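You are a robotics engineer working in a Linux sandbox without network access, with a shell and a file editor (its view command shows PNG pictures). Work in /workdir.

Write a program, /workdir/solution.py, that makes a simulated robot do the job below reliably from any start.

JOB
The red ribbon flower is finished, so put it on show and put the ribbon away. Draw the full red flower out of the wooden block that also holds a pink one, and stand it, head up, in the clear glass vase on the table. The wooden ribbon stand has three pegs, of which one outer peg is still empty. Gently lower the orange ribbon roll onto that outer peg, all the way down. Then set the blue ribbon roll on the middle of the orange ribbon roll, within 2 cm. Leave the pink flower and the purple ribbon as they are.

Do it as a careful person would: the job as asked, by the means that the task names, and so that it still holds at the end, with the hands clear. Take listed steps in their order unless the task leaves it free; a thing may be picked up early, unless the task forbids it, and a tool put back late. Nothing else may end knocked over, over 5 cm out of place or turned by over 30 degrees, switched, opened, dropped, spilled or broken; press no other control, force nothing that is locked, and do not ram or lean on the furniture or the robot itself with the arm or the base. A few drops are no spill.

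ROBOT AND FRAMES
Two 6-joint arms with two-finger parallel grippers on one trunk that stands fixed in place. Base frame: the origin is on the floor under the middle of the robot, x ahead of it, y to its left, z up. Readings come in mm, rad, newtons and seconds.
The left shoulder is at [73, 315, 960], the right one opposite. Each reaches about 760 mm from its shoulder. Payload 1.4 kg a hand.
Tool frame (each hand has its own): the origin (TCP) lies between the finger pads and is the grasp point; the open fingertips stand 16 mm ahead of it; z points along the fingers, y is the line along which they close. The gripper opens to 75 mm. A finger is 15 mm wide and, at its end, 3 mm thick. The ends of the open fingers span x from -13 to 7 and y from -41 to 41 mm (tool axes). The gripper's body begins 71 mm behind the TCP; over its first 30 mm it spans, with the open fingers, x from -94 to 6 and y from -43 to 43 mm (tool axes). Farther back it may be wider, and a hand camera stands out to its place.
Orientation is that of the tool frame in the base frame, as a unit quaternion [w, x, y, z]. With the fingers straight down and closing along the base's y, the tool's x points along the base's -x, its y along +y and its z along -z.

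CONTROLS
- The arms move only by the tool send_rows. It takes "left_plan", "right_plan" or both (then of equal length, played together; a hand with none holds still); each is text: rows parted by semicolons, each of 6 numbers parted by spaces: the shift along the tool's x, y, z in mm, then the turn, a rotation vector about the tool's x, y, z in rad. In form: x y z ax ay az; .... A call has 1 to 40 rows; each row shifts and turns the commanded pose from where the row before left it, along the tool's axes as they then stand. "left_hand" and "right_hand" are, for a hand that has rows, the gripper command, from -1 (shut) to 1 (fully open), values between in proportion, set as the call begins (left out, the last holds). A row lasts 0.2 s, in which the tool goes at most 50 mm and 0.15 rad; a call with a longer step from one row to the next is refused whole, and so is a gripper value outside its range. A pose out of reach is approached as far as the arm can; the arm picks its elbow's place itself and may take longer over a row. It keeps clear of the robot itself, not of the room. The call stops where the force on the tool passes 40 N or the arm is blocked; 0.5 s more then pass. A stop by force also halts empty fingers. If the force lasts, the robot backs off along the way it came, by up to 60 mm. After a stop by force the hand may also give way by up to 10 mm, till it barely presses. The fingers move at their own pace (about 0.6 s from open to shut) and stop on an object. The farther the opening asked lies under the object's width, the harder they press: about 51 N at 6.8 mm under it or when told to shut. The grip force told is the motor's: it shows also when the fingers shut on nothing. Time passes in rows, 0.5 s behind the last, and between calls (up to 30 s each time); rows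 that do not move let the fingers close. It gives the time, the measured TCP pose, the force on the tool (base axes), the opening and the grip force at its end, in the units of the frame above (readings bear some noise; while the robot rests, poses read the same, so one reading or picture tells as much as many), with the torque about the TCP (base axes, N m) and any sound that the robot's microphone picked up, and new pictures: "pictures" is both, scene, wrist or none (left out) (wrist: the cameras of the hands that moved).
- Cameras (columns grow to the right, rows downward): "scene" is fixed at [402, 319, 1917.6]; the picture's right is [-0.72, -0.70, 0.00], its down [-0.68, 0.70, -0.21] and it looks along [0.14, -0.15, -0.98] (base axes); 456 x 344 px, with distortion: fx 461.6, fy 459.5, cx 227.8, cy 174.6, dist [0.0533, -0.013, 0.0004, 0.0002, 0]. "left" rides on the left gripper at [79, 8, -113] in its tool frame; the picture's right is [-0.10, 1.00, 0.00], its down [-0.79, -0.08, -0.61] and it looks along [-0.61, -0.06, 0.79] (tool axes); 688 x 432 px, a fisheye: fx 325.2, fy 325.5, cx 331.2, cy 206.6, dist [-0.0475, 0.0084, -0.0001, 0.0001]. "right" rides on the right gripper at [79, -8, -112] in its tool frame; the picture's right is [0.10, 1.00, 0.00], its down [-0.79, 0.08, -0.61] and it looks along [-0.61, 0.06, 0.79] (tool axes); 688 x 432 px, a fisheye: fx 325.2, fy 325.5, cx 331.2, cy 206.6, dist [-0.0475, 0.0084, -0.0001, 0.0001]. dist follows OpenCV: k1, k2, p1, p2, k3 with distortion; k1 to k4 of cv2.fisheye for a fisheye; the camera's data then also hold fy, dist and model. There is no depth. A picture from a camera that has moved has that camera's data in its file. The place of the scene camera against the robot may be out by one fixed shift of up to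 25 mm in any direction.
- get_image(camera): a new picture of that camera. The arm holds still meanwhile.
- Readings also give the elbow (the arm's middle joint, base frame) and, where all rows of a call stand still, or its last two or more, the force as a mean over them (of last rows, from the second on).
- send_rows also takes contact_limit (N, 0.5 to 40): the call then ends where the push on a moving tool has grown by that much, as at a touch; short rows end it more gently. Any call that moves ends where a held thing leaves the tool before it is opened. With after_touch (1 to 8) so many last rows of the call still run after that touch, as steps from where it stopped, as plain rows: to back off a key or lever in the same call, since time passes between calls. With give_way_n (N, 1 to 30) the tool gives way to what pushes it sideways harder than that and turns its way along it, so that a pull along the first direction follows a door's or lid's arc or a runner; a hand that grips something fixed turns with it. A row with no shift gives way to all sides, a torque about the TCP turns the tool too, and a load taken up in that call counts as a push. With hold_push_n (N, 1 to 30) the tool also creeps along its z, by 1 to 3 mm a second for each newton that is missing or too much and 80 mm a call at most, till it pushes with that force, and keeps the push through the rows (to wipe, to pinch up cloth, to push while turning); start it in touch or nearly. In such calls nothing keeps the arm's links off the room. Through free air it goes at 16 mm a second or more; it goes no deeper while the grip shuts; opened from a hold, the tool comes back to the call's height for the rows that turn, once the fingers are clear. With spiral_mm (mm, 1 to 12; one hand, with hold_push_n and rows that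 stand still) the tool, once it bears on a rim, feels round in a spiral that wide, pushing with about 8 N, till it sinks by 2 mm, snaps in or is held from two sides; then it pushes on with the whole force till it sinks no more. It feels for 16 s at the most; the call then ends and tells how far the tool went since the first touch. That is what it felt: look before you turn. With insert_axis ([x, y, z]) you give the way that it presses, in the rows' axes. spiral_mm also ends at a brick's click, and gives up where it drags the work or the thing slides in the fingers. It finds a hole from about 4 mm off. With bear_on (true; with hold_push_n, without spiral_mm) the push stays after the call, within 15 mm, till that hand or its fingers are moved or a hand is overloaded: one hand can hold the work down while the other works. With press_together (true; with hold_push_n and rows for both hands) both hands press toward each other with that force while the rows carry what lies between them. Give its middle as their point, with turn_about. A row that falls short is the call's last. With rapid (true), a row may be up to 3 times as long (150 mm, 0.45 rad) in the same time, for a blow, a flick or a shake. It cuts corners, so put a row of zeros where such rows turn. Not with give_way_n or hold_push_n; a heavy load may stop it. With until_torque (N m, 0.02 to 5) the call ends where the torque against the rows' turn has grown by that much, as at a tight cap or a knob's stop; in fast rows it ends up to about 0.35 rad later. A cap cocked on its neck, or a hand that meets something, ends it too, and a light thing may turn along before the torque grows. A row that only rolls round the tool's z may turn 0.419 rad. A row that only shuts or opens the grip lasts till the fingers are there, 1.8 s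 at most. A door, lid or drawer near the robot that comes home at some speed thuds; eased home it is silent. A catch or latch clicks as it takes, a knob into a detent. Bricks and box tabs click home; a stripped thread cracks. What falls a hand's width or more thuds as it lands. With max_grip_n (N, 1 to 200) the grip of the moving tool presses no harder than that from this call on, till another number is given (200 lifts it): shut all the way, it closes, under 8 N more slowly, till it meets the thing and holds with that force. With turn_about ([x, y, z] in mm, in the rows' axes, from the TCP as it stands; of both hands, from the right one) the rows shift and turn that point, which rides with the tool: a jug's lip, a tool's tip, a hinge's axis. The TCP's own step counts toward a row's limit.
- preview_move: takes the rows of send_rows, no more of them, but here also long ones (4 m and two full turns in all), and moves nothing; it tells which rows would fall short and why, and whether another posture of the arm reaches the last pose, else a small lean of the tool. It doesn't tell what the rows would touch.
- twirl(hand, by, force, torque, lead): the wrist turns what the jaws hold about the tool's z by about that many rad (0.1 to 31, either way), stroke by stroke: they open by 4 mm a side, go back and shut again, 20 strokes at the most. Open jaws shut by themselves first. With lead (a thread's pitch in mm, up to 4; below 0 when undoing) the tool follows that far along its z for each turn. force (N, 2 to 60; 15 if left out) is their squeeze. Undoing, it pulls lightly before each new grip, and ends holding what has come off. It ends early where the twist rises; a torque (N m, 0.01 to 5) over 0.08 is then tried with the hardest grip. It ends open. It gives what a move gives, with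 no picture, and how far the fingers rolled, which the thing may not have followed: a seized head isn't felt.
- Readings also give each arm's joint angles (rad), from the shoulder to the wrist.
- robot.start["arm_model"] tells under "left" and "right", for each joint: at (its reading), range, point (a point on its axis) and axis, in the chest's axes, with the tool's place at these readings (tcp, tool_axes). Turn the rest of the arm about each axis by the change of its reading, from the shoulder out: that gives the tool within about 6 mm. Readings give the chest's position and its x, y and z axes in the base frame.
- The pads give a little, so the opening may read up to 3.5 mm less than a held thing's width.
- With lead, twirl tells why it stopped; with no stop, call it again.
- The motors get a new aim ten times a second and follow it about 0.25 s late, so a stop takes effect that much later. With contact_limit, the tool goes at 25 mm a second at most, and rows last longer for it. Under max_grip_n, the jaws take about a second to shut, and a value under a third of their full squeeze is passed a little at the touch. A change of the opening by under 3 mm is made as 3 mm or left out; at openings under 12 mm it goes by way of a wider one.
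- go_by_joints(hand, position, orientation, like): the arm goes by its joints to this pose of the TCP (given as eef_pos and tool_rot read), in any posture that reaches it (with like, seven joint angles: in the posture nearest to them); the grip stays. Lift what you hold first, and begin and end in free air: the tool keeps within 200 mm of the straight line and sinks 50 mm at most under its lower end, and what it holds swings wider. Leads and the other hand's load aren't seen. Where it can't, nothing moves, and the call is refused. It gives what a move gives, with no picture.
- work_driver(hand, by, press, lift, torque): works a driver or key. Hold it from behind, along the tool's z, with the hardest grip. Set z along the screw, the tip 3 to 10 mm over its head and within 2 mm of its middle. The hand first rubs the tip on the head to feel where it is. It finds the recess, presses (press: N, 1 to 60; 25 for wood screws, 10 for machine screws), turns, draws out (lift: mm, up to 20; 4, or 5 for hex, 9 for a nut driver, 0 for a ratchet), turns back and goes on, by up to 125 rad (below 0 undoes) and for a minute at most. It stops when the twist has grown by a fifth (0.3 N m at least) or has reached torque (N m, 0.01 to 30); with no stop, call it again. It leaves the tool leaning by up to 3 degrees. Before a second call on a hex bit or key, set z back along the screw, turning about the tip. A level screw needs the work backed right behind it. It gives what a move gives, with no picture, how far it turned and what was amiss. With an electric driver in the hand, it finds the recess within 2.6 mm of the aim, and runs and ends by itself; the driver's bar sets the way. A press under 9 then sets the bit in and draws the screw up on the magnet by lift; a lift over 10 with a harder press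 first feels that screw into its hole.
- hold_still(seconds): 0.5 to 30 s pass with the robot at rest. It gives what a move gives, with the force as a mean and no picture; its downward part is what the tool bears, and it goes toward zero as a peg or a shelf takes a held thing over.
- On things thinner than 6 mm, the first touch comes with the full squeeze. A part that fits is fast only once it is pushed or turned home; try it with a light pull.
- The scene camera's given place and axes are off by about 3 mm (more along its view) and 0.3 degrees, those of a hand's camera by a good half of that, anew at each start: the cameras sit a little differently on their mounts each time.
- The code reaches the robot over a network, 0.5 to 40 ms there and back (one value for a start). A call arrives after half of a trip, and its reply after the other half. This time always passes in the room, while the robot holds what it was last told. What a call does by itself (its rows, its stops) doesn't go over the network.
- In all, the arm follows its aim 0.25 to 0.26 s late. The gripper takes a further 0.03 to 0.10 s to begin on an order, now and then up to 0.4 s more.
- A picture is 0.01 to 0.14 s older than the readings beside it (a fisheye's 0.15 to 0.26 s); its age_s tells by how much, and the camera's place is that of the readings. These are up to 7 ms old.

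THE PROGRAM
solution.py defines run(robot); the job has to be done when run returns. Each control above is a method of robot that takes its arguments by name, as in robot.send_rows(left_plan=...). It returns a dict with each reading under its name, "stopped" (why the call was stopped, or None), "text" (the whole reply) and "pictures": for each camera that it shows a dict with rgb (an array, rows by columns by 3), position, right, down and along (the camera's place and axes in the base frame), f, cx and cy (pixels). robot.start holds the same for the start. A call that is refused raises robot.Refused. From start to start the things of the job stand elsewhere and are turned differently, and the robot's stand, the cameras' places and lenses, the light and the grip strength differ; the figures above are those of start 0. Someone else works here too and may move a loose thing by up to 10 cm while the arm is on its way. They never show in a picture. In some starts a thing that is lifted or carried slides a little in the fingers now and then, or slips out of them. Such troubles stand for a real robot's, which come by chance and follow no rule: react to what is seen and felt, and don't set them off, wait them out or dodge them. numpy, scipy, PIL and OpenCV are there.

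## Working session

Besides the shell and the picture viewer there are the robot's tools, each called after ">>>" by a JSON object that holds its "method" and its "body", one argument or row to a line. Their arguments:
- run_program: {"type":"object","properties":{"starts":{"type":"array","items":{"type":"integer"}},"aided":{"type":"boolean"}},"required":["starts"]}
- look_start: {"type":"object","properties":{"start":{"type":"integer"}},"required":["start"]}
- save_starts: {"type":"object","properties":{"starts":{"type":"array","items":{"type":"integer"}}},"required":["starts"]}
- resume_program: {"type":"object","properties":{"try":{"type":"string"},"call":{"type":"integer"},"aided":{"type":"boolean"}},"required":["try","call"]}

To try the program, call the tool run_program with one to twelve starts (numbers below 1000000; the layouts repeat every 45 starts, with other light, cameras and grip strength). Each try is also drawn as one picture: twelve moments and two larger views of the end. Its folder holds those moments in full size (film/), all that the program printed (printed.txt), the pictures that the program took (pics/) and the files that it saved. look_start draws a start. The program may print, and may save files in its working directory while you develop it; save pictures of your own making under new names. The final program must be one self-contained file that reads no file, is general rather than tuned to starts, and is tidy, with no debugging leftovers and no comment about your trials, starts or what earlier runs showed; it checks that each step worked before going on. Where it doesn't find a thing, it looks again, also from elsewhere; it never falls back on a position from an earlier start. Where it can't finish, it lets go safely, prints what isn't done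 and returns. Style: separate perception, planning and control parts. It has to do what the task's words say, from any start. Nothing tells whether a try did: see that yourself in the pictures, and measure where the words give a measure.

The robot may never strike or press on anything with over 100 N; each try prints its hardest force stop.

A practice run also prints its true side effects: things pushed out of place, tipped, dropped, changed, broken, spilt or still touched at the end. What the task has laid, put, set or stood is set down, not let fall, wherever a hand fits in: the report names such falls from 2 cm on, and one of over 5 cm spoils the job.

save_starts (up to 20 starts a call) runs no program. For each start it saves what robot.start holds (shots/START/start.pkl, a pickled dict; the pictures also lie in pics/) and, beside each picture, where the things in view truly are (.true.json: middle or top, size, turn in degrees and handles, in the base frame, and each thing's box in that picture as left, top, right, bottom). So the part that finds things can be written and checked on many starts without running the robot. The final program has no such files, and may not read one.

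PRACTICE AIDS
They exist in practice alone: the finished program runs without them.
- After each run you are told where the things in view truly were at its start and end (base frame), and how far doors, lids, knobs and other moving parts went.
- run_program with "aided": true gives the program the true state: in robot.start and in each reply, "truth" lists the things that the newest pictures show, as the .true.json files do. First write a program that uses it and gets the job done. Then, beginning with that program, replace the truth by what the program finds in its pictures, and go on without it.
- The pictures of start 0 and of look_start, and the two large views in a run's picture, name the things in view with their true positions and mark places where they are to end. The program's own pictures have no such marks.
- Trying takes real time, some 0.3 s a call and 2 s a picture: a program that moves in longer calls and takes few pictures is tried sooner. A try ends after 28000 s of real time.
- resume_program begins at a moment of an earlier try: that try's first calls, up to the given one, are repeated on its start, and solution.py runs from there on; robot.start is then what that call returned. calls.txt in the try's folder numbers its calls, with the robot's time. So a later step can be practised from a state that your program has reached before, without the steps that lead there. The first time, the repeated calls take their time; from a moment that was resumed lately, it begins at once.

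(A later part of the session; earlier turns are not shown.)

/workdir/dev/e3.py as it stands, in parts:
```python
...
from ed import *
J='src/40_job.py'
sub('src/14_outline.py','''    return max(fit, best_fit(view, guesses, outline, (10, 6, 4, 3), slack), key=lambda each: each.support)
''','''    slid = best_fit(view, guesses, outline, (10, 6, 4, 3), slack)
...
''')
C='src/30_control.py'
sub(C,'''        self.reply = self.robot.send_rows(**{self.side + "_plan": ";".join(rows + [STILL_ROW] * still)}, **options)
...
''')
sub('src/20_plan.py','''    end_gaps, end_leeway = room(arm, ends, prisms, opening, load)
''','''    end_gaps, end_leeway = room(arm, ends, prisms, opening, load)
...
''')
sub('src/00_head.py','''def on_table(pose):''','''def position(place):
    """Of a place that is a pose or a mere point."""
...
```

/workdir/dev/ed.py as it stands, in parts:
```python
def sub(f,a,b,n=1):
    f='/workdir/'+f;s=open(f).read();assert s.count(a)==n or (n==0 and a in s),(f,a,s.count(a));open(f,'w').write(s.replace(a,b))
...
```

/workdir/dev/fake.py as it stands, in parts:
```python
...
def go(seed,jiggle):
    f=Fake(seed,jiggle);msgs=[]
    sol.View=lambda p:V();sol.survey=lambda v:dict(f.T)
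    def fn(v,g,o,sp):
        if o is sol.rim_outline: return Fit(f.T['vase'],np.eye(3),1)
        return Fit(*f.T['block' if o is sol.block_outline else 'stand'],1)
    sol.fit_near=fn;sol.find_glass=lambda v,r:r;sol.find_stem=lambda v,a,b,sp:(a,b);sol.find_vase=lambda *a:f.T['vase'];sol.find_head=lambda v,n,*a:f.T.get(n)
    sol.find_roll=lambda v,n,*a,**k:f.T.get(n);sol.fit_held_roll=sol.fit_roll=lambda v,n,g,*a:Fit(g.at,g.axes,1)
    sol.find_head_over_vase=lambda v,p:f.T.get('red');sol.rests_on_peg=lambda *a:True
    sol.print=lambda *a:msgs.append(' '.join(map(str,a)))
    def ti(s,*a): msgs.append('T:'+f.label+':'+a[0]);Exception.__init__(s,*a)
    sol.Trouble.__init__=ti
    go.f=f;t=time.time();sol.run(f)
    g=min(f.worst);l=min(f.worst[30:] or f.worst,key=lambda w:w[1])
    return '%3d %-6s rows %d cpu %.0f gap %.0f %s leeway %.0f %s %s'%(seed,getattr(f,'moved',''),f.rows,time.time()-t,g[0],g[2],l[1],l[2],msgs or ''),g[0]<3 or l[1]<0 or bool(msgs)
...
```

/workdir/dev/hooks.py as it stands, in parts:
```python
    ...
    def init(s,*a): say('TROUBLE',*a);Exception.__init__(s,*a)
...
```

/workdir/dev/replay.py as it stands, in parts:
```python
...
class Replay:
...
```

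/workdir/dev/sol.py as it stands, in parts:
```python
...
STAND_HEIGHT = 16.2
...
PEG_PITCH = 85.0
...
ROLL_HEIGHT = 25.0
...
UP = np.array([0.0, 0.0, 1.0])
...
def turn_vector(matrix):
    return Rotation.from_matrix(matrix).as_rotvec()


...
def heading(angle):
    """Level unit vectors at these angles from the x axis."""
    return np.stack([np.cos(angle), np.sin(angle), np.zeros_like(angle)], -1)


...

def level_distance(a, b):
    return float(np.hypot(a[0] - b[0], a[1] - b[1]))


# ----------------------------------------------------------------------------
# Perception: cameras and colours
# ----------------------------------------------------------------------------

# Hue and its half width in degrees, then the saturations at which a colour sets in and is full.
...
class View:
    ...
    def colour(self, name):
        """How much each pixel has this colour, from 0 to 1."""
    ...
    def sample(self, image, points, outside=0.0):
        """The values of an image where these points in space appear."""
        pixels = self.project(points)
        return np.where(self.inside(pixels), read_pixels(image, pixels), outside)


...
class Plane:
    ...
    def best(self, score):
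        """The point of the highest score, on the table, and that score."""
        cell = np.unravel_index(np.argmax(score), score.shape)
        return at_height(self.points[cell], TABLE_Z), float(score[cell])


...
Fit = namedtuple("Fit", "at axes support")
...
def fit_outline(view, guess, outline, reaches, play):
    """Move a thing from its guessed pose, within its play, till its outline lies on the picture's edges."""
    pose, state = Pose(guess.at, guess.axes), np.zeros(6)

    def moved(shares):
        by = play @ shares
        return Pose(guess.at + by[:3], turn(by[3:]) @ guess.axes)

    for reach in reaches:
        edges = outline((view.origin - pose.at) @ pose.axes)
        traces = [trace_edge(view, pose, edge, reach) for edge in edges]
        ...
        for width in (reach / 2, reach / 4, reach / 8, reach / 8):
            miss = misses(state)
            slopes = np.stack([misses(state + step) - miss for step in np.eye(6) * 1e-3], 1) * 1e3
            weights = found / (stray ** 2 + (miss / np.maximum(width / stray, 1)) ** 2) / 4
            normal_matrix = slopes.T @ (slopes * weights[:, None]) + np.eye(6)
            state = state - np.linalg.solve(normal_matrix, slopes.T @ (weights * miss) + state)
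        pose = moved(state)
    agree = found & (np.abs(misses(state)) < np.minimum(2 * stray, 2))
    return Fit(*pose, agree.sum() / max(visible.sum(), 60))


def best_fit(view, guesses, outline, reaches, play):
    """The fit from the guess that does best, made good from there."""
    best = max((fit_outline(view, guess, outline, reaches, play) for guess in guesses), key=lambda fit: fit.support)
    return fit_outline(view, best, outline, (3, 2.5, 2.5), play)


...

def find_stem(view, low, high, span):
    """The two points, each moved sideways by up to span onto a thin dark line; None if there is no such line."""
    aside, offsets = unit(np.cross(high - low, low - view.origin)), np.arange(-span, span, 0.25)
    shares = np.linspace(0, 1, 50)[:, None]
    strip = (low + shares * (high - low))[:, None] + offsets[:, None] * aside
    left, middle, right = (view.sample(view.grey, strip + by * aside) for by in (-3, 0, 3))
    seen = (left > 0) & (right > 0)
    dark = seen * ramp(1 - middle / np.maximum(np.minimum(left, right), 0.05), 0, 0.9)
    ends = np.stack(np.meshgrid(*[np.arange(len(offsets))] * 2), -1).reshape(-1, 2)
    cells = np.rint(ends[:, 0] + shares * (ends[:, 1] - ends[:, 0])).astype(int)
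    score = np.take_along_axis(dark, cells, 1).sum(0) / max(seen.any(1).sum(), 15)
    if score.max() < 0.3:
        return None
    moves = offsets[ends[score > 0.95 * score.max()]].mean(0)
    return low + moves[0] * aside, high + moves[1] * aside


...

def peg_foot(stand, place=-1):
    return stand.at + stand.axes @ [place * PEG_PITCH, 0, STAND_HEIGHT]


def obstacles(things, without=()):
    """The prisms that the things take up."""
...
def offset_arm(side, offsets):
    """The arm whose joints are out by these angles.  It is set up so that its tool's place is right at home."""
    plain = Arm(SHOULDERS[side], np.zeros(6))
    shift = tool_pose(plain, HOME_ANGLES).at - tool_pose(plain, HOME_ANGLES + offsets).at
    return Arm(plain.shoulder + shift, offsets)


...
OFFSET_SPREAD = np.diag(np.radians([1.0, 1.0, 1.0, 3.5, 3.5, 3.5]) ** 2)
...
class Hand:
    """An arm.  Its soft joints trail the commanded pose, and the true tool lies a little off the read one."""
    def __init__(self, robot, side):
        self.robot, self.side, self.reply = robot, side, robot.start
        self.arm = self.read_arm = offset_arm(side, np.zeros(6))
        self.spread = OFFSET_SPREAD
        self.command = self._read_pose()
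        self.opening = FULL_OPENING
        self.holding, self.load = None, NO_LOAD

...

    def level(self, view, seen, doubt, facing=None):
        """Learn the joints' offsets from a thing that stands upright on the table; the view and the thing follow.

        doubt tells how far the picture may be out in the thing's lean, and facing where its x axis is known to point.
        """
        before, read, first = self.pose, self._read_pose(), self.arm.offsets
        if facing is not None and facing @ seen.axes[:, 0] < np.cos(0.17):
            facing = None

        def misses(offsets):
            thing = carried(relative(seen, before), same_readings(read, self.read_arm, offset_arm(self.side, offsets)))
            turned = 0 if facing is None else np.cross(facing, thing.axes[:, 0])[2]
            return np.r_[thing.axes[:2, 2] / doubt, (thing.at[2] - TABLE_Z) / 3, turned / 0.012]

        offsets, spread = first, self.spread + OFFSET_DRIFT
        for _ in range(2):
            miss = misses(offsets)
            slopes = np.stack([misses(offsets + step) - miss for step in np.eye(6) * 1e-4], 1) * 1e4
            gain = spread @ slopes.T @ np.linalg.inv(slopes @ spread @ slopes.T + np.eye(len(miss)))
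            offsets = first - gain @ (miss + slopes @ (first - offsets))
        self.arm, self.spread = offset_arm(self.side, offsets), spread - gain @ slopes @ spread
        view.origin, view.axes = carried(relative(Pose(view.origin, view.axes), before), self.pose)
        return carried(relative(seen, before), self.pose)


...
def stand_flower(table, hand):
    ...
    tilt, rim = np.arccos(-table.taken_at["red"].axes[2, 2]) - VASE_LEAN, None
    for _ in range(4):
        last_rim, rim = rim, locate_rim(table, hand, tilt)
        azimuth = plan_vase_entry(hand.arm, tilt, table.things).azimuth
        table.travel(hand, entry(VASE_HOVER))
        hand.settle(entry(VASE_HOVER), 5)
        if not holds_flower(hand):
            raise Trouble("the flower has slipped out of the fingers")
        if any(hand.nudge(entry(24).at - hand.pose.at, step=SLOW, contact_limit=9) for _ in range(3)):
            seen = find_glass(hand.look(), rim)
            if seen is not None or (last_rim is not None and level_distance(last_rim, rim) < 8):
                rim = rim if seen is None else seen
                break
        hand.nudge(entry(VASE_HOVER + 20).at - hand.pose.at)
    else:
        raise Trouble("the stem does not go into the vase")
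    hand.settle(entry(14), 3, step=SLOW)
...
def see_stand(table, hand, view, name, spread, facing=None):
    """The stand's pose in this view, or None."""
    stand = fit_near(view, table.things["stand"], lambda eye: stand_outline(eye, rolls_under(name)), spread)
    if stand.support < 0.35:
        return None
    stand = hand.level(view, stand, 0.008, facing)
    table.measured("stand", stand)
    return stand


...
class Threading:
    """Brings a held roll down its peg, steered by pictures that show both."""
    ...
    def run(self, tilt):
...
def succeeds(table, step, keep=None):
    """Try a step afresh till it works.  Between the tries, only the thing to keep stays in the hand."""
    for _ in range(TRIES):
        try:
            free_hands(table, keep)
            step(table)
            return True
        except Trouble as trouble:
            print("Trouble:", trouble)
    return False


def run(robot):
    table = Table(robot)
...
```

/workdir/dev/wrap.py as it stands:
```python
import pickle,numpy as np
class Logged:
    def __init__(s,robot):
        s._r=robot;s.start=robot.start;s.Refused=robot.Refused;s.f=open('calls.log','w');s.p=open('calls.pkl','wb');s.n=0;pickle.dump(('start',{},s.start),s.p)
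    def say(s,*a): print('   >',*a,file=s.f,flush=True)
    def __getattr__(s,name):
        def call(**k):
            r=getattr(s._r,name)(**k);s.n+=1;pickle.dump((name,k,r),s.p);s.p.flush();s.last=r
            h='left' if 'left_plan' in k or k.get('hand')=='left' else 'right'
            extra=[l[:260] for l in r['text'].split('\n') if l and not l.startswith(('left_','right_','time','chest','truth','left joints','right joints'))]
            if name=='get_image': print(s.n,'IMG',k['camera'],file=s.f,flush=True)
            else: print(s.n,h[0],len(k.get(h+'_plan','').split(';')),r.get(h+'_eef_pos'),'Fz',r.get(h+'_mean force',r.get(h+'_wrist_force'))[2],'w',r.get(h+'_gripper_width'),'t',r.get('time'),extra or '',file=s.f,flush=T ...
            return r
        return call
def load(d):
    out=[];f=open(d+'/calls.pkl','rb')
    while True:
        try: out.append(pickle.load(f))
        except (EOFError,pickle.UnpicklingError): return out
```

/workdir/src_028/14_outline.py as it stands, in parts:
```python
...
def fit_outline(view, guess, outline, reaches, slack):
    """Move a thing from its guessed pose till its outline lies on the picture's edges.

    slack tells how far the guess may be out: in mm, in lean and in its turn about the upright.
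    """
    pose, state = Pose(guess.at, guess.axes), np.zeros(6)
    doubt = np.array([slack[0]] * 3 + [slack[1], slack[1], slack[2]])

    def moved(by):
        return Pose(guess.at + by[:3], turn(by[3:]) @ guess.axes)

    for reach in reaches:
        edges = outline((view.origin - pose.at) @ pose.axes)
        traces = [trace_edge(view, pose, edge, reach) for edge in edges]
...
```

```bash
cd /workdir && cat dev/replay.py; grep -c "changed by as much" runs/0{24,25,26,28,30,31}*/calls.log | grep -v ':0'
```

```text
"""Smoke test: feeds the replies of a logged run to the present program, keeping in step by the pictures."""
import sys; sys.path.insert(0,'/workdir/dev')
import sol,hooks
from wrap import load
class End(BaseException): pass
class Replay:
    class Refused(Exception): pass
    def __init__(s,C): s.C=C;s.start=C[0][2];s.i=0;s.last=s.start
    def send_rows(s,**k):
        while s.i+1<len(s.C) and s.C[s.i+1][0]=='send_rows':
            grip='max_grip_n' in s.C[s.i+1][1]
            if grip and 'max_grip_n' not in k: break
            s.i+=1;s.last=s.C[s.i][2]
            if grip or 'max_grip_n' not in k: break
        return s.last
    def get_image(s,**k):
        s.i+=1
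        while s.i<len(s.C) and s.C[s.i][0]!='get_image': s.last=s.C[s.i][2];s.i+=1
        if s.i>=len(s.C) or s.C[s.i][1]!=k: raise End
        for h in s.hands:
            if h.side==k['camera']: h.reply=s.last
        return s.C[s.i][2]
if __name__=='__main__':
    R=Replay(load('/workdir/runs/'+sys.argv[1]));R.hands=[]
    init=sol.Hand.__init__
    def hi(s,*a): init(s,*a);R.hands.append(s)
    sol.Hand.__init__=hi
    if len(sys.argv)>2: hooks.install(lambda *a:print(R.i,*a))
    try: sol.run(R)
    except End: pass
    print('replayed',R.i,'of',len(R.C)-1)grep: runs/026*/calls.log: No such file or directory
```

```bash
cd /workdir && cat > dev/t_purple.py <<'E'
import sys; sys.path.insert(0,'/workdir/dev')
import sol,numpy as np
from sol import *
from replay import Replay,End
from wrap import load
from multiprocessing import Pool
def shares(view,stand):
    ring=heading(np.linspace(0,2*np.pi,12,endpoint=False))*22+UP*ROLL_HEIGHT/2
    out=[]
    for k in(-1,0,1,2):
        v=view.sample(view.colour('purple'),peg_foot(stand,k)+ring,np.nan);n=np.isfinite(v).sum()
        out.append('%.2f/%d'%(np.nanmean(v) if n else 0,n))
    return ' '.join(out)
ss=sol.see_stand;init=sol.Hand.__init__
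def go(run):
    R=Replay(load('/workdir/runs/'+run));R.hands=[];out=[]
    def hi(s,*a): init(s,*a);R.hands.append(s)
    sol.Hand.__init__=hi
    def see(table,hand,view,name,spread,facing=None):
        r=ss(table,hand,view,name,spread,facing)
        if spread>=12 and r: out.append('%s%d %s'%(name[0],spread,shares(view,r)))
        return r
    sol.see_stand=see;sol.print=lambda *a:0
    sol.Threading.line_up=sol.Threading.line_up
    try: sol.run(R)
    except End: pass
    return run+' | '+' | '.join(out)
if __name__=='__main__':
    for t in Pool(2).imap(go,sys.argv[1:]): print(t,flush=True)
E
export OMP_NUM_THREADS=1; time python dev/t_purple.py $(ls runs | grep -e 031 -e 033_start[345] -e 028_start8) 2>&1 | cut -c1-200
```

```text
028_start84 | o20 0.00/12 0.00/12 0.67/12 0.00/12 | o12 0.00/8 0.00/12 0.67/12 0.00/12 | b20 0.00/12 0.00/12 0.66/12 0.00/12 | b12 0.00/9 0.00/12 0.67/12 0.00/12
028_start85 | o20 0.00/12 0.00/12 0.66/12 0.00/12 | o12 0.00/8 0.00/12 0.65/12 0.00/12 | b20 0.00/12 0.00/12 0.63/12 0.00/12 | b12 0.00/11 0.00/12 0.67/12 0.00/12
028_start86 | o20 0.00/12 0.00/12 0.67/12 0.00/12 | o12 0.00/9 0.00/12 0.67/12 0.00/12 | b20 0.00/12 0.00/12 0.67/12 0.00/12 | b12 0.00/9 0.00/12 0.59/12 0.00/12
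028_start87 | o20 0.00/12 0.00/12 0.66/12 0.00/12 | o12 0.00/7 0.00/12 0.67/12 0.00/12 | b20 0.00/12 0.00/12 0.66/12 0.00/12 | b12 0.00/8 0.00/12 0.67/12 0.00/12
028_start88 | o20 0.00/12 0.00/12 0.67/12 0.00/12 | o12 0.00/10 0.00/12 0.67/12 0.00/12 | b20 0.00/12 0.00/12 0.67/12 0.00/12 | b12 0.00/12 0.00/12 0.62/12 0.00/12
028_start89 | o20 0.00/12 0.00/12 0.64/12 0.00/12 | o12 0.00/8 0.00/12 0.67/12 0.00/12 | b20 0.00/12 0.00/12 0.64/12 0.00/12 | b12 0.00/9 0.00/12 0.67/12 0.00/12
031_start116 | o20 0.00/12 0.00/12 0.67/12 0.00/12 | o12 0.00/5 0.00/12 0.75/12 0.00/12 | b20 0.00/12 0.00/12 0.67/12 0.00/12 | b12 0.00/3 0.00/12 0.75/12 0.00/12
031_start135 | o20 0.00/12 0.00/12 0.72/12 0.00/12 | o12 0.00/1 0.00/0 0.00/0 0.00/0 | b20 0.00/12 0.00/12 0.75/12 0.00/12 | b12 0.00/0 0.00/0 0.00/0 0.00/0
031_start141 | o20 0.00/12 0.00/12 0.67/12 0.00/12 | o12 0.00/7 0.00/12 0.75/12 0.00/12 | b20 0.00/12 0.00/12 0.69/12 0.00/12 | b12 0.00/5 0.00/12 0.75/12 0.00/12
031_start225 | o20 0.00/12 0.00/12 0.74/12 0.00/12 | o12 0.00/0 0.00/0 0.00/0 0.00/0 | b20 0.00/12 0.00/12 0.75/12 0.00/12 | b12 0.00/0 0.00/0 0.00/0 0.00/0
031_start90 | o20 0.00/12 0.00/12 0.75/12 0.00/12 | o12 0.00/7 0.00/0 0.00/0 0.00/0 | b20 0.00/12 0.00/12 0.75/12 0.00/12 | b12 0.00/0 0.00/0 0.00/0 0.00/0
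031_start96 | o20 0.00/12 0.00/12 0.67/12 0.00/12 | o12 0.00/1 0.00/12 0.75/12 0.00/12 | b20 0.00/12 0.00/12 0.68/12 0.00/12 | b12 0.00/2 0.00/12 0.74/12 0.00/12
033_start3 | 
033_start49 | 
033_start5 | o20 0.00/12 0.00/12 0.67/12 0.00/12
real	5m5.066s
user	9m19.612s
sys	0m29.314s
```

```bash
cd /workdir && cat > /tmp/e.py <<'E'
import sys; sys.path.insert(0,'/workdir/dev')
from ed import sub
f='src/14_outline.py'
sub(f,'''    """Move a thing from its guessed pose, within its play, till its outline lies on the picture's edges."""
''','''    """Move a thing from its guessed pose till its outline lies on the picture's edges.

    The support is the share of the outline that does, and nil if the thing has gone far beyond its play.
    """
''',1)
sub(f,'''    return Fit(*pose, agree.sum() / max(visible.sum(), 60))''','''    return Fit(*pose, agree.sum() / max(visible.sum(), 60) * (np.abs(state).max() < 5.5))''',1)
sub(f,'''    return fit_outline(view, best, outline, (3, 2.5, 2.5), play)
''','''    return fit_outline(view, best, outline, (3, 2.5, 2.5), play) if best.support else best
''',1)
sub(f,'''def find_stem(view, low, high, span):''','''def purple_is_in_place(view, stand):
    """The pegs look alike, so a fit may be out by a whole peg; the purple roll tells, if it is in the picture."""
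    ring = heading(np.linspace(0, 2 * np.pi, 12, endpoint=False)) * 22 + UP * ROLL_HEIGHT / 2
    on_middle_peg = view.sample(view.colour("purple"), peg_foot(stand, 0) + ring)
    on_last_peg = view.sample(view.colour("purple"), peg_foot(stand, 1) + ring, outside=0.5)
    return on_last_peg.mean() > on_middle_peg.mean() + 0.15


def find_stem(view, low, high, span):''',1)
f='src/20_plan.py'
sub(f,'''def peg_foot(stand, place=-1):
    return stand.at + stand.axes @ [place * PEG_PITCH, 0, STAND_HEIGHT]


''','',1)
sub('src/00_head.py','''def level_distance(a, b):
    return float(np.hypot(a[0] - b[0], a[1] - b[1]))
''','''def level_distance(a, b):
    return float(np.hypot(a[0] - b[0], a[1] - b[1]))


def peg_foot(stand, place=-1):
    """The places along the stand are -1 for the free outer peg, 0 for the middle one and 1 for the purple roll's."""
    return stand.at + stand.axes @ [place * PEG_PITCH, 0, STAND_HEIGHT]
''',1)
f='src/30_control.py'
sub(f,'''        self.arm = self.read_arm = offset_arm(side, np.zeros(6))
        self.spread = OFFSET_SPREAD
''','''        self.read_arm = offset_arm(side, np.zeros(6))
        self.arm, self.spread = self.read_arm, OFFSET_SPREAD
''',1)
sub(f,'''    def level(self, view, seen, doubt, facing=None):''','''    def forget_offsets(self):
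        self.arm, self.spread = self.read_arm, OFFSET_SPREAD

    def level(self, view, seen, doubt, facing=None):''',1)
f='src/40_job.py'
sub(f,'''contact_limit=9) for _ in range(3))''','''contact_limit=9) for _ in range(2))''',1)
sub(f,'''    if stand.support < 0.35:
        return None''','''    if stand.support < 0.35 or (spread and not purple_is_in_place(view, stand)):
        return None''',1)
sub(f,'''            print("Trouble:", trouble)
''','''            print("Trouble:", trouble)
            for hand in table.hands.values():
                if not hand.holding:
                    hand.forget_offsets()
''',1)
E
python /tmp/e.py; sed -i 's/sol.rests_on_peg=lambda \*a:True/sol.rests_on_peg=sol.purple_is_in_place=lambda *a:True/' dev/fake.py; dev/build.sh; cat > dev/t_state.py <<'E'
import sys; sys.path.insert(0,'/workdir/dev')
import sol,numpy as np
from sol import *
from replay import Replay,End
from wrap import load
from multiprocessing import Pool
bf=sol.best_fit;init=sol.Hand.__init__;fo=sol.fit_outline
def go(run):
    R=Replay(load('/workdir/runs/'+run));R.hands=[];out=[];top={}
    def hi(s,*a): init(s,*a);R.hands.append(s)
    sol.Hand.__init__=hi
    def f(view,guess,outline,reaches,play):
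        r=fo(view,guess,outline,reaches,play)
        st=np.abs(np.linalg.pinv(play)@np.r_[r.at-guess.at,turn_vector(r.axes@guess.axes.T)])
        if r.support>0.55:
            k=reaches[0];top[k]=max(top.get(k,0),round(st.max(),1))
        return r
    sol.fit_outline=f;sol.print=lambda *a:out.append(str(a))
    try: sol.run(R)
    except End: pass
    return run+' %d/%d '%(R.i,len(R.C)-1)+str({k:float(v) for k,v in top.items()})+' '.join(out)
if __name__=='__main__':
    for t in Pool(2).imap(go,sys.argv[1:]): print(t,flush=True)
E
export OMP_NUM_THREADS=1; time python dev/t_state.py 031_start135 031_start116 028_start84 028_start85 028_start88 028_start92 022_start63 024_start73 2>&1 | cut -c1-250
```

```text
031_start135 209/209 {4: 3.6, 24: 4.2, 3: 0.9, 12: 2.7, 10: 1.9}
031_start116 163/163 {4: 3.6, 24: 2.9, 3: 1.3, 12: 3.9, 10: 4.2}
028_start84 142/142 {4: 2.5, 24: 2.4, 3: 0.4, 12: 3.8}
028_start85 150/150 {4: 3.4, 24: 2.6, 3: 0.5, 12: 4.5, 10: 4.1}
028_start88 151/155 {4: 1.8, 24: 2.5, 3: 0.8, 12: 4.7}
028_start92 135/135 {4: 4.4, 24: 3.7, 3: 0.2, 12: 3.5}
022_start63 34/110 {4: 1.2, 24: 2.5, 3: 0.0}
024_start73 14/133 {4: 4.0, 24: 3.7, 3: 0.0}
real	2m31.479s
user	4m42.157s
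sys	0m10.935s
```

```bash
cd /workdir && cat > /tmp/e.py <<'E'
import sys; sys.path.insert(0,'/workdir/dev')
from ed import sub
f='src/14_outline.py'
sub(f,'''and nil if the thing has gone far beyond its play.''','''and nil if the thing would lean far beyond its play.''',1)
sub(f,'''(np.abs(state).max() < 5.5))''','''(np.linalg.norm(state[3:5]) < 5.5))''',1)
E
python /tmp/e.py; export OMP_NUM_THREADS=1; cat src_031/[0-9]*.py > dev/sol.py; python dev/replay.py 028_start88; dev/build.sh; python dev/replay.py 028_start88 & python dev/replay.py 028_start84; wait; python dev/fake.py 'range(45)'
```

```text
replayed 151 of 155
replayed 142 of 142
replayed 151 of 155
 10        rows 577 cpu 6 gap 1 /draw_flow leeway 3 /draw_flow 
```

```bash
cd /workdir && echo '{"4":[["seen","stand",1,25,-20],["seen","stand",3,5,-80]],"9":[["survey","block",1,0,-60]]}' > dev/moves.json; echo '{"2":[["red",1,0.3],["orange",1,1],["blue",2,0.5]],"3":[["orange",2,0.5],["blue",3,0.5]],"7":[["orange",3,0.9],["blue",1,0.6]],"9":[["orange",8,0.5],["blue",2,0.9]]}' > dev/faults.json
```

```text
(no output)
```

>>> {"method": "run_program", "body": {
  "starts": [47,48,49,52,54],
  "aided": true
}}

```text
start 47: the program ran to its end; ended at 308 s after 188 calls; force stops 0; side effects: none; picture: runs/034_start47/film.png
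truly, at the start (base frame, mm): finished flower middle [621.0, 330.0, 868.0], turned -90.0 degrees; glass vase middle [641.0, 175.0, 825.0], turned -75.0 degrees; ribbon roll middle [458.0, -218.0, 772.0], turned -93.0 degrees; third ribbon stand peg top [630.0, -115.0, 776.0], turned -90.0 degrees; ribbon roll middle [496.0, 25.0, 772.0], turned 95.0 degrees; glued petal middle [439.0, 333.0, 954.0], its own corners [[446.0, 341.0, 949.0], [431.0, 343.0, 963.0], [429.0, 326.0, 962.0], [445.0, 324.0, 949.0]], 84% lying open; glued petal middle [451.0, 306.0, 954.0], its own corners [[448.0, 316.0, 948.0], [439.0, 304.0, 963.0], [453.0, 294.0, 963.0], [462.0, 308.0, 950.0]], 82% lying open; glued petal middle [446.0, 330.0, 965.0], its own corners [[450.0, 338.0, 958.0], [443.0, 338.0, 977.0], [443.0, 322.0, 977.0], [450.0, 322.0, 958.0]], 44% lying open; ribbon end middle [483.0, -219.0, 773.0], its own corners [[464.0, -245.0, 760.0], [475.0, -188.0, 760.0], [475.0, -188.0, 785.0], [464.0, -245.0, 785.0]], 16% lying open; glued petal middle [455.0, 356.0, 954.0], its own corners [[465.0, 353.0, 949.0], [458.0, 368.0, 962.0], [443.0, 361.0, 962.0], [450.0, 346.0, 949.0]], 84% lying open; glued petal middle [476.0, 304.0, 955.0], its own corners [[466.0, 307.0, 950.0], [471.0, 292.0, 964.0], [487.0, 298.0, 965.0], [482.0, 313.0, 951.0]], 81% lying open; glued petal middle [466.0, 350.0, 966.0], its own corners [[474.0, 347.0, 959.0], [473.0, 353.0, 979.0], [457.0, 353.0, 978.0], [458.0, 346.0, 958.0]], 42% lying open; glued petal middle [483.0, 353.0, 955.0], its own corners [[486.0, 342.0, 951.0], [495.0, 355.0, 965.0], [482.0, 365.0, 964.0], [473.0, 352.0, 950.0]], 78% lying open; glued petal middle [495.0, 326.0, 956.0], its own corners [[487.0, 319.0, 950.0], [502.0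, 317.0, 965.0], [504.0, 333.0, 966.0], [490.0, 335.0, 950.0]], 80% lying open; flower stand middle [550.0, 330.0, 785.0], turned -90.0 degrees; glued petal middle [589.0, 334.0, 954.0], its own corners [[596.0, 341.0, 949.0], [581.0, 343.0, 963.0], [579.0, 327.0, 962.0], [595.0, 325.0, 949.0]], 83% lying open
truly, at the end (base frame, mm): finished flower middle [657.0, 170.0, 858.0], turned -50.0 degrees; glass vase middle [641.0, 175.0, 825.0], turned -75.0 degrees; ribbon roll middle [631.0, -116.0, 788.0], turned -52.0 degrees; third ribbon stand peg top [630.0, -115.0, 776.0], turned -90.0 degrees; ribbon roll middle [630.0, -116.0, 813.0], turned 104.0 degrees; glued petal middle [440.0, 333.0, 954.0], its own corners [[448.0, 341.0, 949.0], [432.0, 343.0, 962.0], [430.0, 326.0, 962.0], [446.0, 324.0, 949.0]], 85% lying open; glued petal middle [456.0, 356.0, 954.0], its own corners [[467.0, 353.0, 949.0], [459.0, 368.0, 962.0], [444.0, 361.0, 962.0], [452.0, 346.0, 949.0]], 83% lying open; glued petal middle [467.0, 350.0, 966.0], its own corners [[476.0, 347.0, 959.0], [475.0, 353.0, 979.0], [458.0, 353.0, 978.0], [459.0, 346.0, 958.0]], 41% lying open; glued petal middle [453.0, 306.0, 954.0], its own corners [[449.0, 316.0, 948.0], [441.0, 304.0, 963.0], [454.0, 294.0, 963.0], [464.0, 308.0, 950.0]], 82% lying open; glued petal middle [485.0, 353.0, 955.0], its own corners [[488.0, 342.0, 951.0], [496.0, 355.0, 965.0], [483.0, 365.0, 964.0], [475.0, 352.0, 950.0]], 78% lying open; glued petal middle [466.0, 311.0, 966.0], its own corners [[459.0, 314.0, 958.0], [457.0, 308.0, 978.0], [474.0, 307.0, 979.0], [475.0, 313.0, 959.0]], 37% lying open; glued petal middle [487.0, 330.0, 967.0], its own corners [[484.0, 322.0, 959.0], [490.0, 322.0, 979.0], [489.0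, 338.0, 979.0], [484.0, 338.0, 959.0]], 41% lying open; finished flower middle [472.0, 330.0, 868.0], turned -90.0 degrees; glued petal middle [478.0, 304.0, 956.0], its own corners [[468.0, 307.0, 950.0], [473.0, 292.0, 964.0], [488.0, 298.0, 965.0], [483.0, 313.0, 951.0]], 80% lying open; glued petal middle [496.0, 326.0, 956.0], its own corners [[489.0, 319.0, 950.0], [503.0, 317.0, 965.0], [505.0, 333.0, 966.0], [491.0, 335.0, 950.0]], 79% lying open; flower stand middle [552.0, 330.0, 785.0], turned -90.0 degrees
Trouble: the fingers missed the orange roll
Trouble: the right arm was stopped on its way

start 48: the program ran to its end; ended at 303 s after 199 calls; force stops 0; side effects: roll blue tipped; picture: runs/034_start48/film.png
truly, at the start (base frame, mm): finished flower middle [621.0, 230.0, 868.0], turned -90.0 degrees; glass vase middle [631.0, 123.0, 825.0], turned -15.0 degrees; ribbon roll middle [530.0, -298.0, 772.0], turned 159.0 degrees; third ribbon stand peg top [630.0, -215.0, 776.0], turned -90.0 degrees; ribbon roll middle [506.0, -80.0, 772.0], turned -158.0 degrees; glued petal middle [439.0, 233.0, 954.0], its own corners [[446.0, 241.0, 949.0], [431.0, 243.0, 963.0], [429.0, 226.0, 962.0], [445.0, 224.0, 949.0]], 84% lying open; ribbon end middle [522.0, -321.0, 773.0], its own corners [[502.0, -295.0, 760.0], [554.0, -323.0, 760.0], [554.0, -324.0, 785.0], [502.0, -295.0, 785.0]], 14% lying open; glued petal middle [455.0, 256.0, 954.0], its own corners [[465.0, 253.0, 949.0], [458.0, 268.0, 962.0], [443.0, 261.0, 962.0], [450.0, 246.0, 949.0]], 84% lying open; glued petal middle [446.0, 230.0, 965.0], its own corners [[450.0, 238.0, 958.0], [443.0, 238.0, 977.0], [443.0, 222.0, 977.0], [450.0, 222.0, 958.0]], 44%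 lying open; finished flower middle [471.0, 230.0, 868.0], turned -90.0 degrees; glued petal middle [466.0, 250.0, 966.0], its own corners [[474.0, 247.0, 959.0], [473.0, 253.0, 979.0], [457.0, 253.0, 978.0], [458.0, 246.0, 958.0]], 42% lying open; glued petal middle [451.0, 206.0, 954.0], its own corners [[448.0, 216.0, 948.0], [439.0, 204.0, 963.0], [453.0, 194.0, 963.0], [462.0, 208.0, 950.0]], 82% lying open; glued petal middle [483.0, 253.0, 955.0], its own corners [[486.0, 242.0, 951.0], [495.0, 255.0, 965.0], [482.0, 265.0, 964.0], [473.0, 252.0, 950.0]], 78% lying open; glued petal middle [465.0, 211.0, 966.0], its own corners [[457.0, 214.0, 958.0], [456.0, 208.0, 978.0], [472.0, 207.0, 979.0], [474.0, 213.0, 959.0]], 38% lying open; glued petal middle [476.0, 204.0, 955.0], its own corners [[466.0, 207.0, 950.0], [471.0, 192.0, 964.0], [487.0, 198.0, 965.0], [482.0, 213.0, 951.0]], 81% lying open; glued petal middle [486.0, 230.0, 967.0], its own corners [[483.0, 222.0, 959.0], [489.0, 222.0, 979.0], [488.0, 238.0, 979.0], [483.0, 238.0, 959.0]], 37% lying open
truly, at the end (base frame, mm): finished flower middle [647.0, 126.0, 858.0], turned -16.0 degrees; glass vase middle [631.0, 122.0, 825.0], turned -15.0 degrees; ribbon roll middle [635.0, -228.0, 788.0], turned 128.0 degrees; third ribbon stand peg top [633.0, -228.0, 776.0], turned -88.0 degrees; ribbon roll middle [634.0, -229.0, 813.0], turned 90.0 degrees; glued petal middle [455.0, 256.0, 954.0], its own corners [[465.0, 253.0, 949.0], [458.0, 268.0, 962.0], [443.0, 261.0, 962.0], [450.0, 246.0, 949.0]], 85% lying open; glued petal middle [439.0, 233.0, 954.0], its own corners [[446.0, 241.0, 949.0], [431.0, 243.0, 963.0], [429.0, 226.0, 962.0], [445.0, 224.0, 949.0]], 84% lying open; glued petal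 middle [466.0, 250.0, 966.0], its own corners [[474.0, 247.0, 959.0], [473.0, 253.0, 979.0], [457.0, 253.0, 978.0], [458.0, 246.0, 958.0]], 42% lying open; glued petal middle [446.0, 230.0, 965.0], its own corners [[450.0, 238.0, 958.0], [443.0, 238.0, 977.0], [443.0, 222.0, 977.0], [450.0, 222.0, 958.0]], 44% lying open; glued petal middle [483.0, 253.0, 955.0], its own corners [[486.0, 242.0, 951.0], [495.0, 255.0, 965.0], [482.0, 265.0, 964.0], [473.0, 252.0, 950.0]], 78% lying open; glued petal middle [451.0, 206.0, 954.0], its own corners [[448.0, 216.0, 948.0], [439.0, 204.0, 963.0], [453.0, 194.0, 963.0], [462.0, 208.0, 950.0]], 82% lying open; glued petal middle [465.0, 211.0, 966.0], its own corners [[457.0, 214.0, 958.0], [456.0, 208.0, 978.0], [472.0, 207.0, 979.0], [474.0, 213.0, 959.0]], 38% lying open; glued petal middle [486.0, 230.0, 967.0], its own corners [[483.0, 222.0, 959.0], [489.0, 222.0, 979.0], [488.0, 238.0, 979.0], [483.0, 238.0, 959.0]], 37% lying open; finished flower middle [471.0, 230.0, 868.0], turned -90.0 degrees; glued petal middle [495.0, 226.0, 956.0], its own corners [[487.0, 219.0, 950.0], [502.0, 217.0, 965.0], [504.0, 233.0, 966.0], [490.0, 235.0, 950.0]], 80% lying open; glued petal middle [476.0, 204.0, 955.0], its own corners [[466.0, 207.0, 950.0], [471.0, 192.0, 964.0], [487.0, 198.0, 965.0], [482.0, 213.0, 951.0]], 81% lying open
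Trouble: the right arm was stopped on its way
Trouble: the blue roll has slipped out of the fingers

start 49: the program ran to its end; ended at 277 s after 182 calls; force stops 0; side effects: none; picture: runs/034_start49/film.png
truly, at the start (base frame, mm): finished flower middle [521.0, 330.0, 868.0], turned -90.0 degrees; glass vase middle [551.0, 219.0, 825.0], turned 145.0 degrees; ribbon roll middle [487.0, -242.0, 772.0], turned 167.0 degrees; third ribbon stand peg top [530.0, -115.0, 776.0], turned -90.0 degrees; ribbon roll middle [374.0, 12.0, 772.0], turned -75.0 degrees; ribbon end middle [482.0, -266.0, 773.0], its own corners [[459.0, -244.0, 760.0], [514.0, -264.0, 760.0], [514.0, -264.0, 785.0], [459.0, -244.0, 785.0]], 16% lying open; glued petal middle [355.0, 356.0, 954.0], its own corners [[365.0, 353.0, 949.0], [358.0, 368.0, 962.0], [343.0, 361.0, 962.0], [350.0, 346.0, 949.0]], 84% lying open; glued petal middle [383.0, 353.0, 955.0], its own corners [[386.0, 342.0, 951.0], [395.0, 355.0, 965.0], [382.0, 365.0, 964.0], [373.0, 352.0, 950.0]], 78% lying open; glued petal middle [366.0, 350.0, 966.0], its own corners [[374.0, 347.0, 959.0], [373.0, 353.0, 979.0], [357.0, 353.0, 978.0], [358.0, 346.0, 958.0]], 42% lying open; glued petal middle [339.0, 333.0, 954.0], its own corners [[346.0, 341.0, 949.0], [331.0, 343.0, 963.0], [329.0, 326.0, 962.0], [345.0, 324.0, 949.0]], 84% lying open; finished flower middle [371.0, 330.0, 868.0], turned -90.0 degrees; glued petal middle [346.0, 330.0, 965.0], its own corners [[350.0, 338.0, 958.0], [343.0, 338.0, 977.0], [343.0, 322.0, 977.0], [350.0, 322.0, 958.0]], 44% lying open; glued petal middle [386.0, 330.0, 967.0], its own corners [[383.0, 322.0, 959.0], [389.0, 322.0, 979.0], [388.0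, 338.0, 979.0], [383.0, 338.0, 959.0]], 37% lying open; glued petal middle [395.0, 326.0, 956.0], its own corners [[387.0, 319.0, 950.0], [402.0, 317.0, 965.0], [404.0, 333.0, 966.0], [390.0, 335.0, 950.0]], 80% lying open; glued petal middle [351.0, 306.0, 954.0], its own corners [[348.0, 316.0, 948.0], [339.0, 304.0, 963.0], [353.0, 294.0, 963.0], [362.0, 308.0, 950.0]], 82% lying open; glued petal middle [365.0, 311.0, 966.0], its own corners [[357.0, 314.0, 958.0], [356.0, 308.0, 978.0], [372.0, 307.0, 979.0], [374.0, 313.0, 959.0]], 38% lying open
truly, at the end (base frame, mm): finished flower middle [566.0, 225.0, 858.0], turned -29.0 degrees; glass vase middle [551.0, 219.0, 825.0], turned 145.0 degrees; ribbon roll middle [530.0, -115.0, 788.0], turned 133.0 degrees; third ribbon stand peg top [531.0, -115.0, 776.0], turned -90.0 degrees; ribbon roll middle [530.0, -114.0, 813.0], turned -39.0 degrees; glued petal middle [354.0, 356.0, 954.0], its own corners [[365.0, 353.0, 949.0], [357.0, 368.0, 962.0], [343.0, 361.0, 962.0], [350.0, 346.0, 949.0]], 84% lying open; glued petal middle [338.0, 333.0, 954.0], its own corners [[346.0, 341.0, 949.0], [331.0, 343.0, 962.0], [328.0, 326.0, 962.0], [344.0, 324.0, 949.0]], 86% lying open; glued petal middle [365.0, 350.0, 966.0], its own corners [[374.0, 347.0, 959.0], [373.0, 353.0, 979.0], [357.0, 352.0, 978.0], [358.0, 346.0, 958.0]], 41% lying open; glued petal middle [383.0, 353.0, 955.0], its own corners [[386.0, 342.0, 951.0], [395.0, 355.0, 965.0], [381.0, 364.0, 964.0], [373.0, 352.0, 950.0]], 78% lying open; glued petal middle [385.0, 330.0, 967.0], its own corners [[382.0, 322.0, 959.0], [388.0, 322.0, 979.0], [388.0, 338.0, 979.0], [382.0, 338.0, 959.0]], 36% lying open; glued petal middle [351.0, 306.0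, 954.0], its own corners [[348.0, 316.0, 948.0], [339.0, 304.0, 963.0], [352.0, 294.0, 963.0], [362.0, 308.0, 950.0]], 83% lying open; glued petal middle [365.0, 311.0, 966.0], its own corners [[357.0, 314.0, 958.0], [356.0, 308.0, 978.0], [372.0, 307.0, 979.0], [373.0, 313.0, 959.0]], 38% lying open; glued petal middle [394.0, 326.0, 956.0], its own corners [[387.0, 319.0, 950.0], [402.0, 317.0, 965.0], [403.0, 333.0, 966.0], [389.0, 335.0, 950.0]], 78% lying open; glued petal middle [376.0, 304.0, 955.0], its own corners [[366.0, 307.0, 950.0], [371.0, 292.0, 964.0], [386.0, 298.0, 965.0], [382.0, 313.0, 951.0]], 81% lying open; finished flower middle [370.0, 330.0, 868.0], turned -90.0 degrees; flower stand middle [450.0, 330.0, 785.0], turned -90.0 degrees

start 52: the program ran to its end; ended at 291 s after 148 calls; force stops 0; side effects: roll orange tipped; roll stand tipped; peg roll tipped; roll stand on the floor; peg roll on the floor; peg roll end on the floor; picture: runs/034_start52/film.png
truly, at the start (base frame, mm): finished flower middle [671.0, 280.0, 868.0], turned -90.0 degrees; glass vase middle [668.0, 173.0, 825.0], turned 162.0 degrees; ribbon roll middle [518.0, -164.0, 772.0], turned -110.0 degrees; third ribbon stand peg top [680.0, -165.0, 776.0], turned -90.0 degrees; ribbon roll middle [542.0, -53.0, 772.0], turned -91.0 degrees; glued petal middle [489.0, 283.0, 954.0], its own corners [[496.0, 291.0, 949.0], [481.0, 293.0, 963.0], [479.0, 276.0, 962.0], [495.0, 274.0, 949.0]], 84% lying open; glued petal middle [496.0, 280.0, 965.0], its own corners [[500.0, 288.0, 958.0], [493.0, 288.0, 977.0], [493.0, 272.0, 977.0], [500.0, 272.0, 958.0]], 44% lying open; glued petal middle [505.0, 306.0, 954.0], its own corners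 [[515.0, 303.0, 949.0], [508.0, 318.0, 962.0], [493.0, 311.0, 962.0], [500.0, 296.0, 949.0]], 84% lying open; glued petal middle [501.0, 256.0, 954.0], its own corners [[498.0, 266.0, 948.0], [489.0, 254.0, 963.0], [503.0, 244.0, 963.0], [512.0, 258.0, 950.0]], 82% lying open; finished flower middle [521.0, 280.0, 868.0], turned -90.0 degrees; ribbon end middle [541.0, -172.0, 773.0], its own corners [[516.0, -192.0, 760.0], [543.0, -140.0, 760.0], [543.0, -140.0, 785.0], [516.0, -192.0, 785.0]], 15% lying open; glued petal middle [516.0, 300.0, 966.0], its own corners [[524.0, 297.0, 959.0], [523.0, 303.0, 979.0], [507.0, 303.0, 978.0], [508.0, 296.0, 958.0]], 42% lying open; glued petal middle [515.0, 261.0, 966.0], its own corners [[507.0, 264.0, 958.0], [506.0, 258.0, 978.0], [522.0, 257.0, 979.0], [524.0, 263.0, 959.0]], 38% lying open; glued petal middle [526.0, 254.0, 955.0], its own corners [[516.0, 257.0, 950.0], [521.0, 242.0, 964.0], [537.0, 248.0, 965.0], [532.0, 263.0, 951.0]], 81% lying open; glued petal middle [533.0, 303.0, 955.0], its own corners [[536.0, 292.0, 951.0], [545.0, 305.0, 965.0], [532.0, 315.0, 964.0], [523.0, 302.0, 950.0]], 78% lying open; glued petal middle [536.0, 280.0, 967.0], its own corners [[533.0, 272.0, 959.0], [539.0, 272.0, 979.0], [538.0, 288.0, 979.0], [533.0, 288.0, 959.0]], 37% lying open
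truly, at the end (base frame, mm): finished flower middle [684.0, 177.0, 858.0], turned -14.0 degrees; glass vase middle [668.0, 173.0, 825.0], turned 162.0 degrees; ribbon roll middle [690.0, -120.0, 773.0], turned 70.0 degrees; third ribbon stand peg top [313.0, -287.0, 38.0], turned -78.0 degrees; ribbon roll middle [542.0, -53.0, 772.0], turned -91.0 degrees; glued petal middle [489.0, 283.0, 954.0], its own corners [[496.0, 291.0, 949.0], [481.0, 293.0, 963.0], [479.0, 276.0, 962.0], [495.0, 274.0, 949.0]], 84% lying open; glued petal middle [505.0, 306.0, 954.0], its own corners [[515.0, 303.0, 949.0], [508.0, 318.0, 962.0], [493.0, 311.0, 962.0], [500.0, 296.0, 949.0]], 85% lying open; glued petal middle [496.0, 280.0, 965.0], its own corners [[500.0, 288.0, 958.0], [493.0, 288.0, 977.0], [493.0, 272.0, 977.0], [500.0, 272.0, 958.0]], 44% lying open; glued petal middle [516.0, 300.0, 966.0], its own corners [[524.0, 297.0, 959.0], [523.0, 303.0, 979.0], [507.0, 303.0, 978.0], [508.0, 296.0, 958.0]], 42% lying open; glued petal middle [533.0, 303.0, 955.0], its own corners [[536.0, 292.0, 951.0], [545.0, 305.0, 965.0], [532.0, 315.0, 964.0], [523.0, 302.0, 950.0]], 78% lying open; glued petal middle [501.0, 256.0, 954.0], its own corners [[498.0, 266.0, 948.0], [489.0, 254.0, 963.0], [503.0, 244.0, 963.0], [512.0, 258.0, 950.0]], 82% lying open; glued petal middle [515.0, 261.0, 966.0], its own corners [[507.0, 264.0, 958.0], [506.0, 258.0, 978.0], [522.0, 257.0, 979.0], [524.0, 263.0, 959.0]], 38% lying open; glued petal middle [536.0, 280.0, 967.0], its own corners [[533.0, 272.0, 959.0], [539.0, 272.0, 979.0], [538.0, 288.0, 979.0], [533.0, 288.0, 959.0]], 37% lying open; finished flower middle [521.0, 280.0, 868.0], turned -90.0 degrees; glued petal middle [526.0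, 254.0, 955.0], its own corners [[516.0, 257.0, 950.0], [521.0, 242.0, 964.0], [537.0, 248.0, 965.0], [532.0, 263.0, 951.0]], 81% lying open; glued petal middle [545.0, 276.0, 956.0], its own corners [[537.0, 269.0, 950.0], [552.0, 267.0, 965.0], [554.0, 283.0, 966.0], [540.0, 285.0, 950.0]], 80% lying open
Trouble: the orange roll has slipped out of the fingers
Trouble: cannot find: stand
Trouble: cannot find: stand
Trouble: cannot find: stand
Not done: the orange and the blue roll are not on the peg.

start 54: the program ran to its end; ended at 176 s after 94 calls; force stops 0; side effects: roll orange tipped; roll orange was dropped, not set down; picture: runs/034_start54/film.png
truly, at the start (base frame, mm): finished flower middle [671.0, 280.0, 868.0], turned -90.0 degrees; glass vase middle [531.0, 92.0, 825.0], turned 10.0 degrees; ribbon roll middle [539.0, -279.0, 772.0], turned -99.0 degrees; third ribbon stand peg top [680.0, -165.0, 776.0], turned -90.0 degrees; ribbon roll middle [580.0, -87.0, 772.0], turned 179.0 degrees; glued petal middle [489.0, 283.0, 954.0], its own corners [[496.0, 291.0, 949.0], [481.0, 293.0, 963.0], [479.0, 276.0, 962.0], [495.0, 274.0, 949.0]], 84% lying open; ribbon end middle [563.0, -282.0, 773.0], its own corners [[542.0, -307.0, 760.0], [559.0, -250.0, 760.0], [559.0, -250.0, 785.0], [542.0, -307.0, 785.0]], 16% lying open; glued petal middle [496.0, 280.0, 965.0], its own corners [[500.0, 288.0, 958.0], [493.0, 288.0, 977.0], [493.0, 272.0, 977.0], [500.0, 272.0, 958.0]], 44% lying open; glued petal middle [505.0, 306.0, 954.0], its own corners [[515.0, 303.0, 949.0], [508.0, 318.0, 962.0], [493.0, 311.0, 962.0], [500.0, 296.0, 949.0]], 84% lying open; glued petal middle [501.0, 256.0, 954.0], its own corners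 [[498.0, 266.0, 948.0], [489.0, 254.0, 963.0], [503.0, 244.0, 963.0], [512.0, 258.0, 950.0]], 82% lying open; finished flower middle [521.0, 280.0, 868.0], turned -90.0 degrees; glued petal middle [516.0, 300.0, 966.0], its own corners [[524.0, 297.0, 959.0], [523.0, 303.0, 979.0], [507.0, 303.0, 978.0], [508.0, 296.0, 958.0]], 42% lying open; glued petal middle [526.0, 254.0, 955.0], its own corners [[516.0, 257.0, 950.0], [521.0, 242.0, 964.0], [537.0, 248.0, 965.0], [532.0, 263.0, 951.0]], 81% lying open; glued petal middle [533.0, 303.0, 955.0], its own corners [[536.0, 292.0, 951.0], [545.0, 305.0, 965.0], [532.0, 315.0, 964.0], [523.0, 302.0, 950.0]], 78% lying open; glued petal middle [536.0, 280.0, 967.0], its own corners [[533.0, 272.0, 959.0], [539.0, 272.0, 979.0], [538.0, 288.0, 979.0], [533.0, 288.0, 959.0]], 37% lying open; glued petal middle [545.0, 276.0, 956.0], its own corners [[537.0, 269.0, 950.0], [552.0, 267.0, 965.0], [554.0, 283.0, 966.0], [540.0, 285.0, 950.0]], 80% lying open
truly, at the end (base frame, mm): finished flower middle [547.0, 90.0, 858.0], turned -51.0 degrees; glass vase middle [531.0, 92.0, 825.0], turned 10.0 degrees; ribbon roll middle [609.0, -184.0, 780.0], turned -67.0 degrees; third ribbon stand peg top [680.0, -169.0, 776.0], turned -90.0 degrees; ribbon roll middle [580.0, -87.0, 772.0], turned 179.0 degrees; glued petal middle [505.0, 306.0, 954.0], its own corners [[515.0, 303.0, 949.0], [508.0, 318.0, 962.0], [493.0, 311.0, 962.0], [500.0, 296.0, 949.0]], 85% lying open; glued petal middle [489.0, 283.0, 954.0], its own corners [[496.0, 291.0, 949.0], [481.0, 293.0, 963.0], [479.0, 276.0, 962.0], [495.0, 274.0, 949.0]], 85% lying open; glued petal middle [496.0, 280.0, 965.0], its own corners [[500.0, 288.0, 958.0],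 [493.0, 288.0, 977.0], [493.0, 272.0, 977.0], [500.0, 272.0, 958.0]], 44% lying open; glued petal middle [516.0, 300.0, 966.0], its own corners [[524.0, 297.0, 959.0], [523.0, 303.0, 979.0], [507.0, 302.0, 978.0], [508.0, 296.0, 958.0]], 42% lying open; glued petal middle [533.0, 303.0, 955.0], its own corners [[536.0, 292.0, 951.0], [545.0, 305.0, 965.0], [531.0, 315.0, 964.0], [523.0, 302.0, 950.0]], 78% lying open; glued petal middle [501.0, 256.0, 954.0], its own corners [[498.0, 266.0, 948.0], [489.0, 254.0, 963.0], [503.0, 244.0, 963.0], [512.0, 258.0, 950.0]], 82% lying open; glued petal middle [515.0, 261.0, 966.0], its own corners [[507.0, 264.0, 958.0], [506.0, 258.0, 978.0], [522.0, 257.0, 979.0], [524.0, 263.0, 959.0]], 39% lying open; glued petal middle [536.0, 280.0, 967.0], its own corners [[533.0, 272.0, 959.0], [539.0, 272.0, 979.0], [538.0, 288.0, 979.0], [533.0, 288.0, 959.0]], 36% lying open; finished flower middle [521.0, 280.0, 868.0], turned -90.0 degrees; glued petal middle [526.0, 254.0, 955.0], its own corners [[516.0, 257.0, 950.0], [521.0, 242.0, 964.0], [537.0, 248.0, 965.0], [532.0, 263.0, 951.0]], 81% lying open; glued petal middle [545.0, 276.0, 956.0], its own corners [[537.0, 269.0, 950.0], [552.0, 267.0, 965.0], [554.0, 283.0, 966.0], [540.0, 285.0, 950.0]], 80% lying open
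Trouble: the orange roll is not seen well in the fingers
Trouble: the right arm was stopped on its way
Trouble: the orange roll is not where it was
Trouble: the orange roll is not where it was
Not done: the orange and the blue roll are not on the peg.
```

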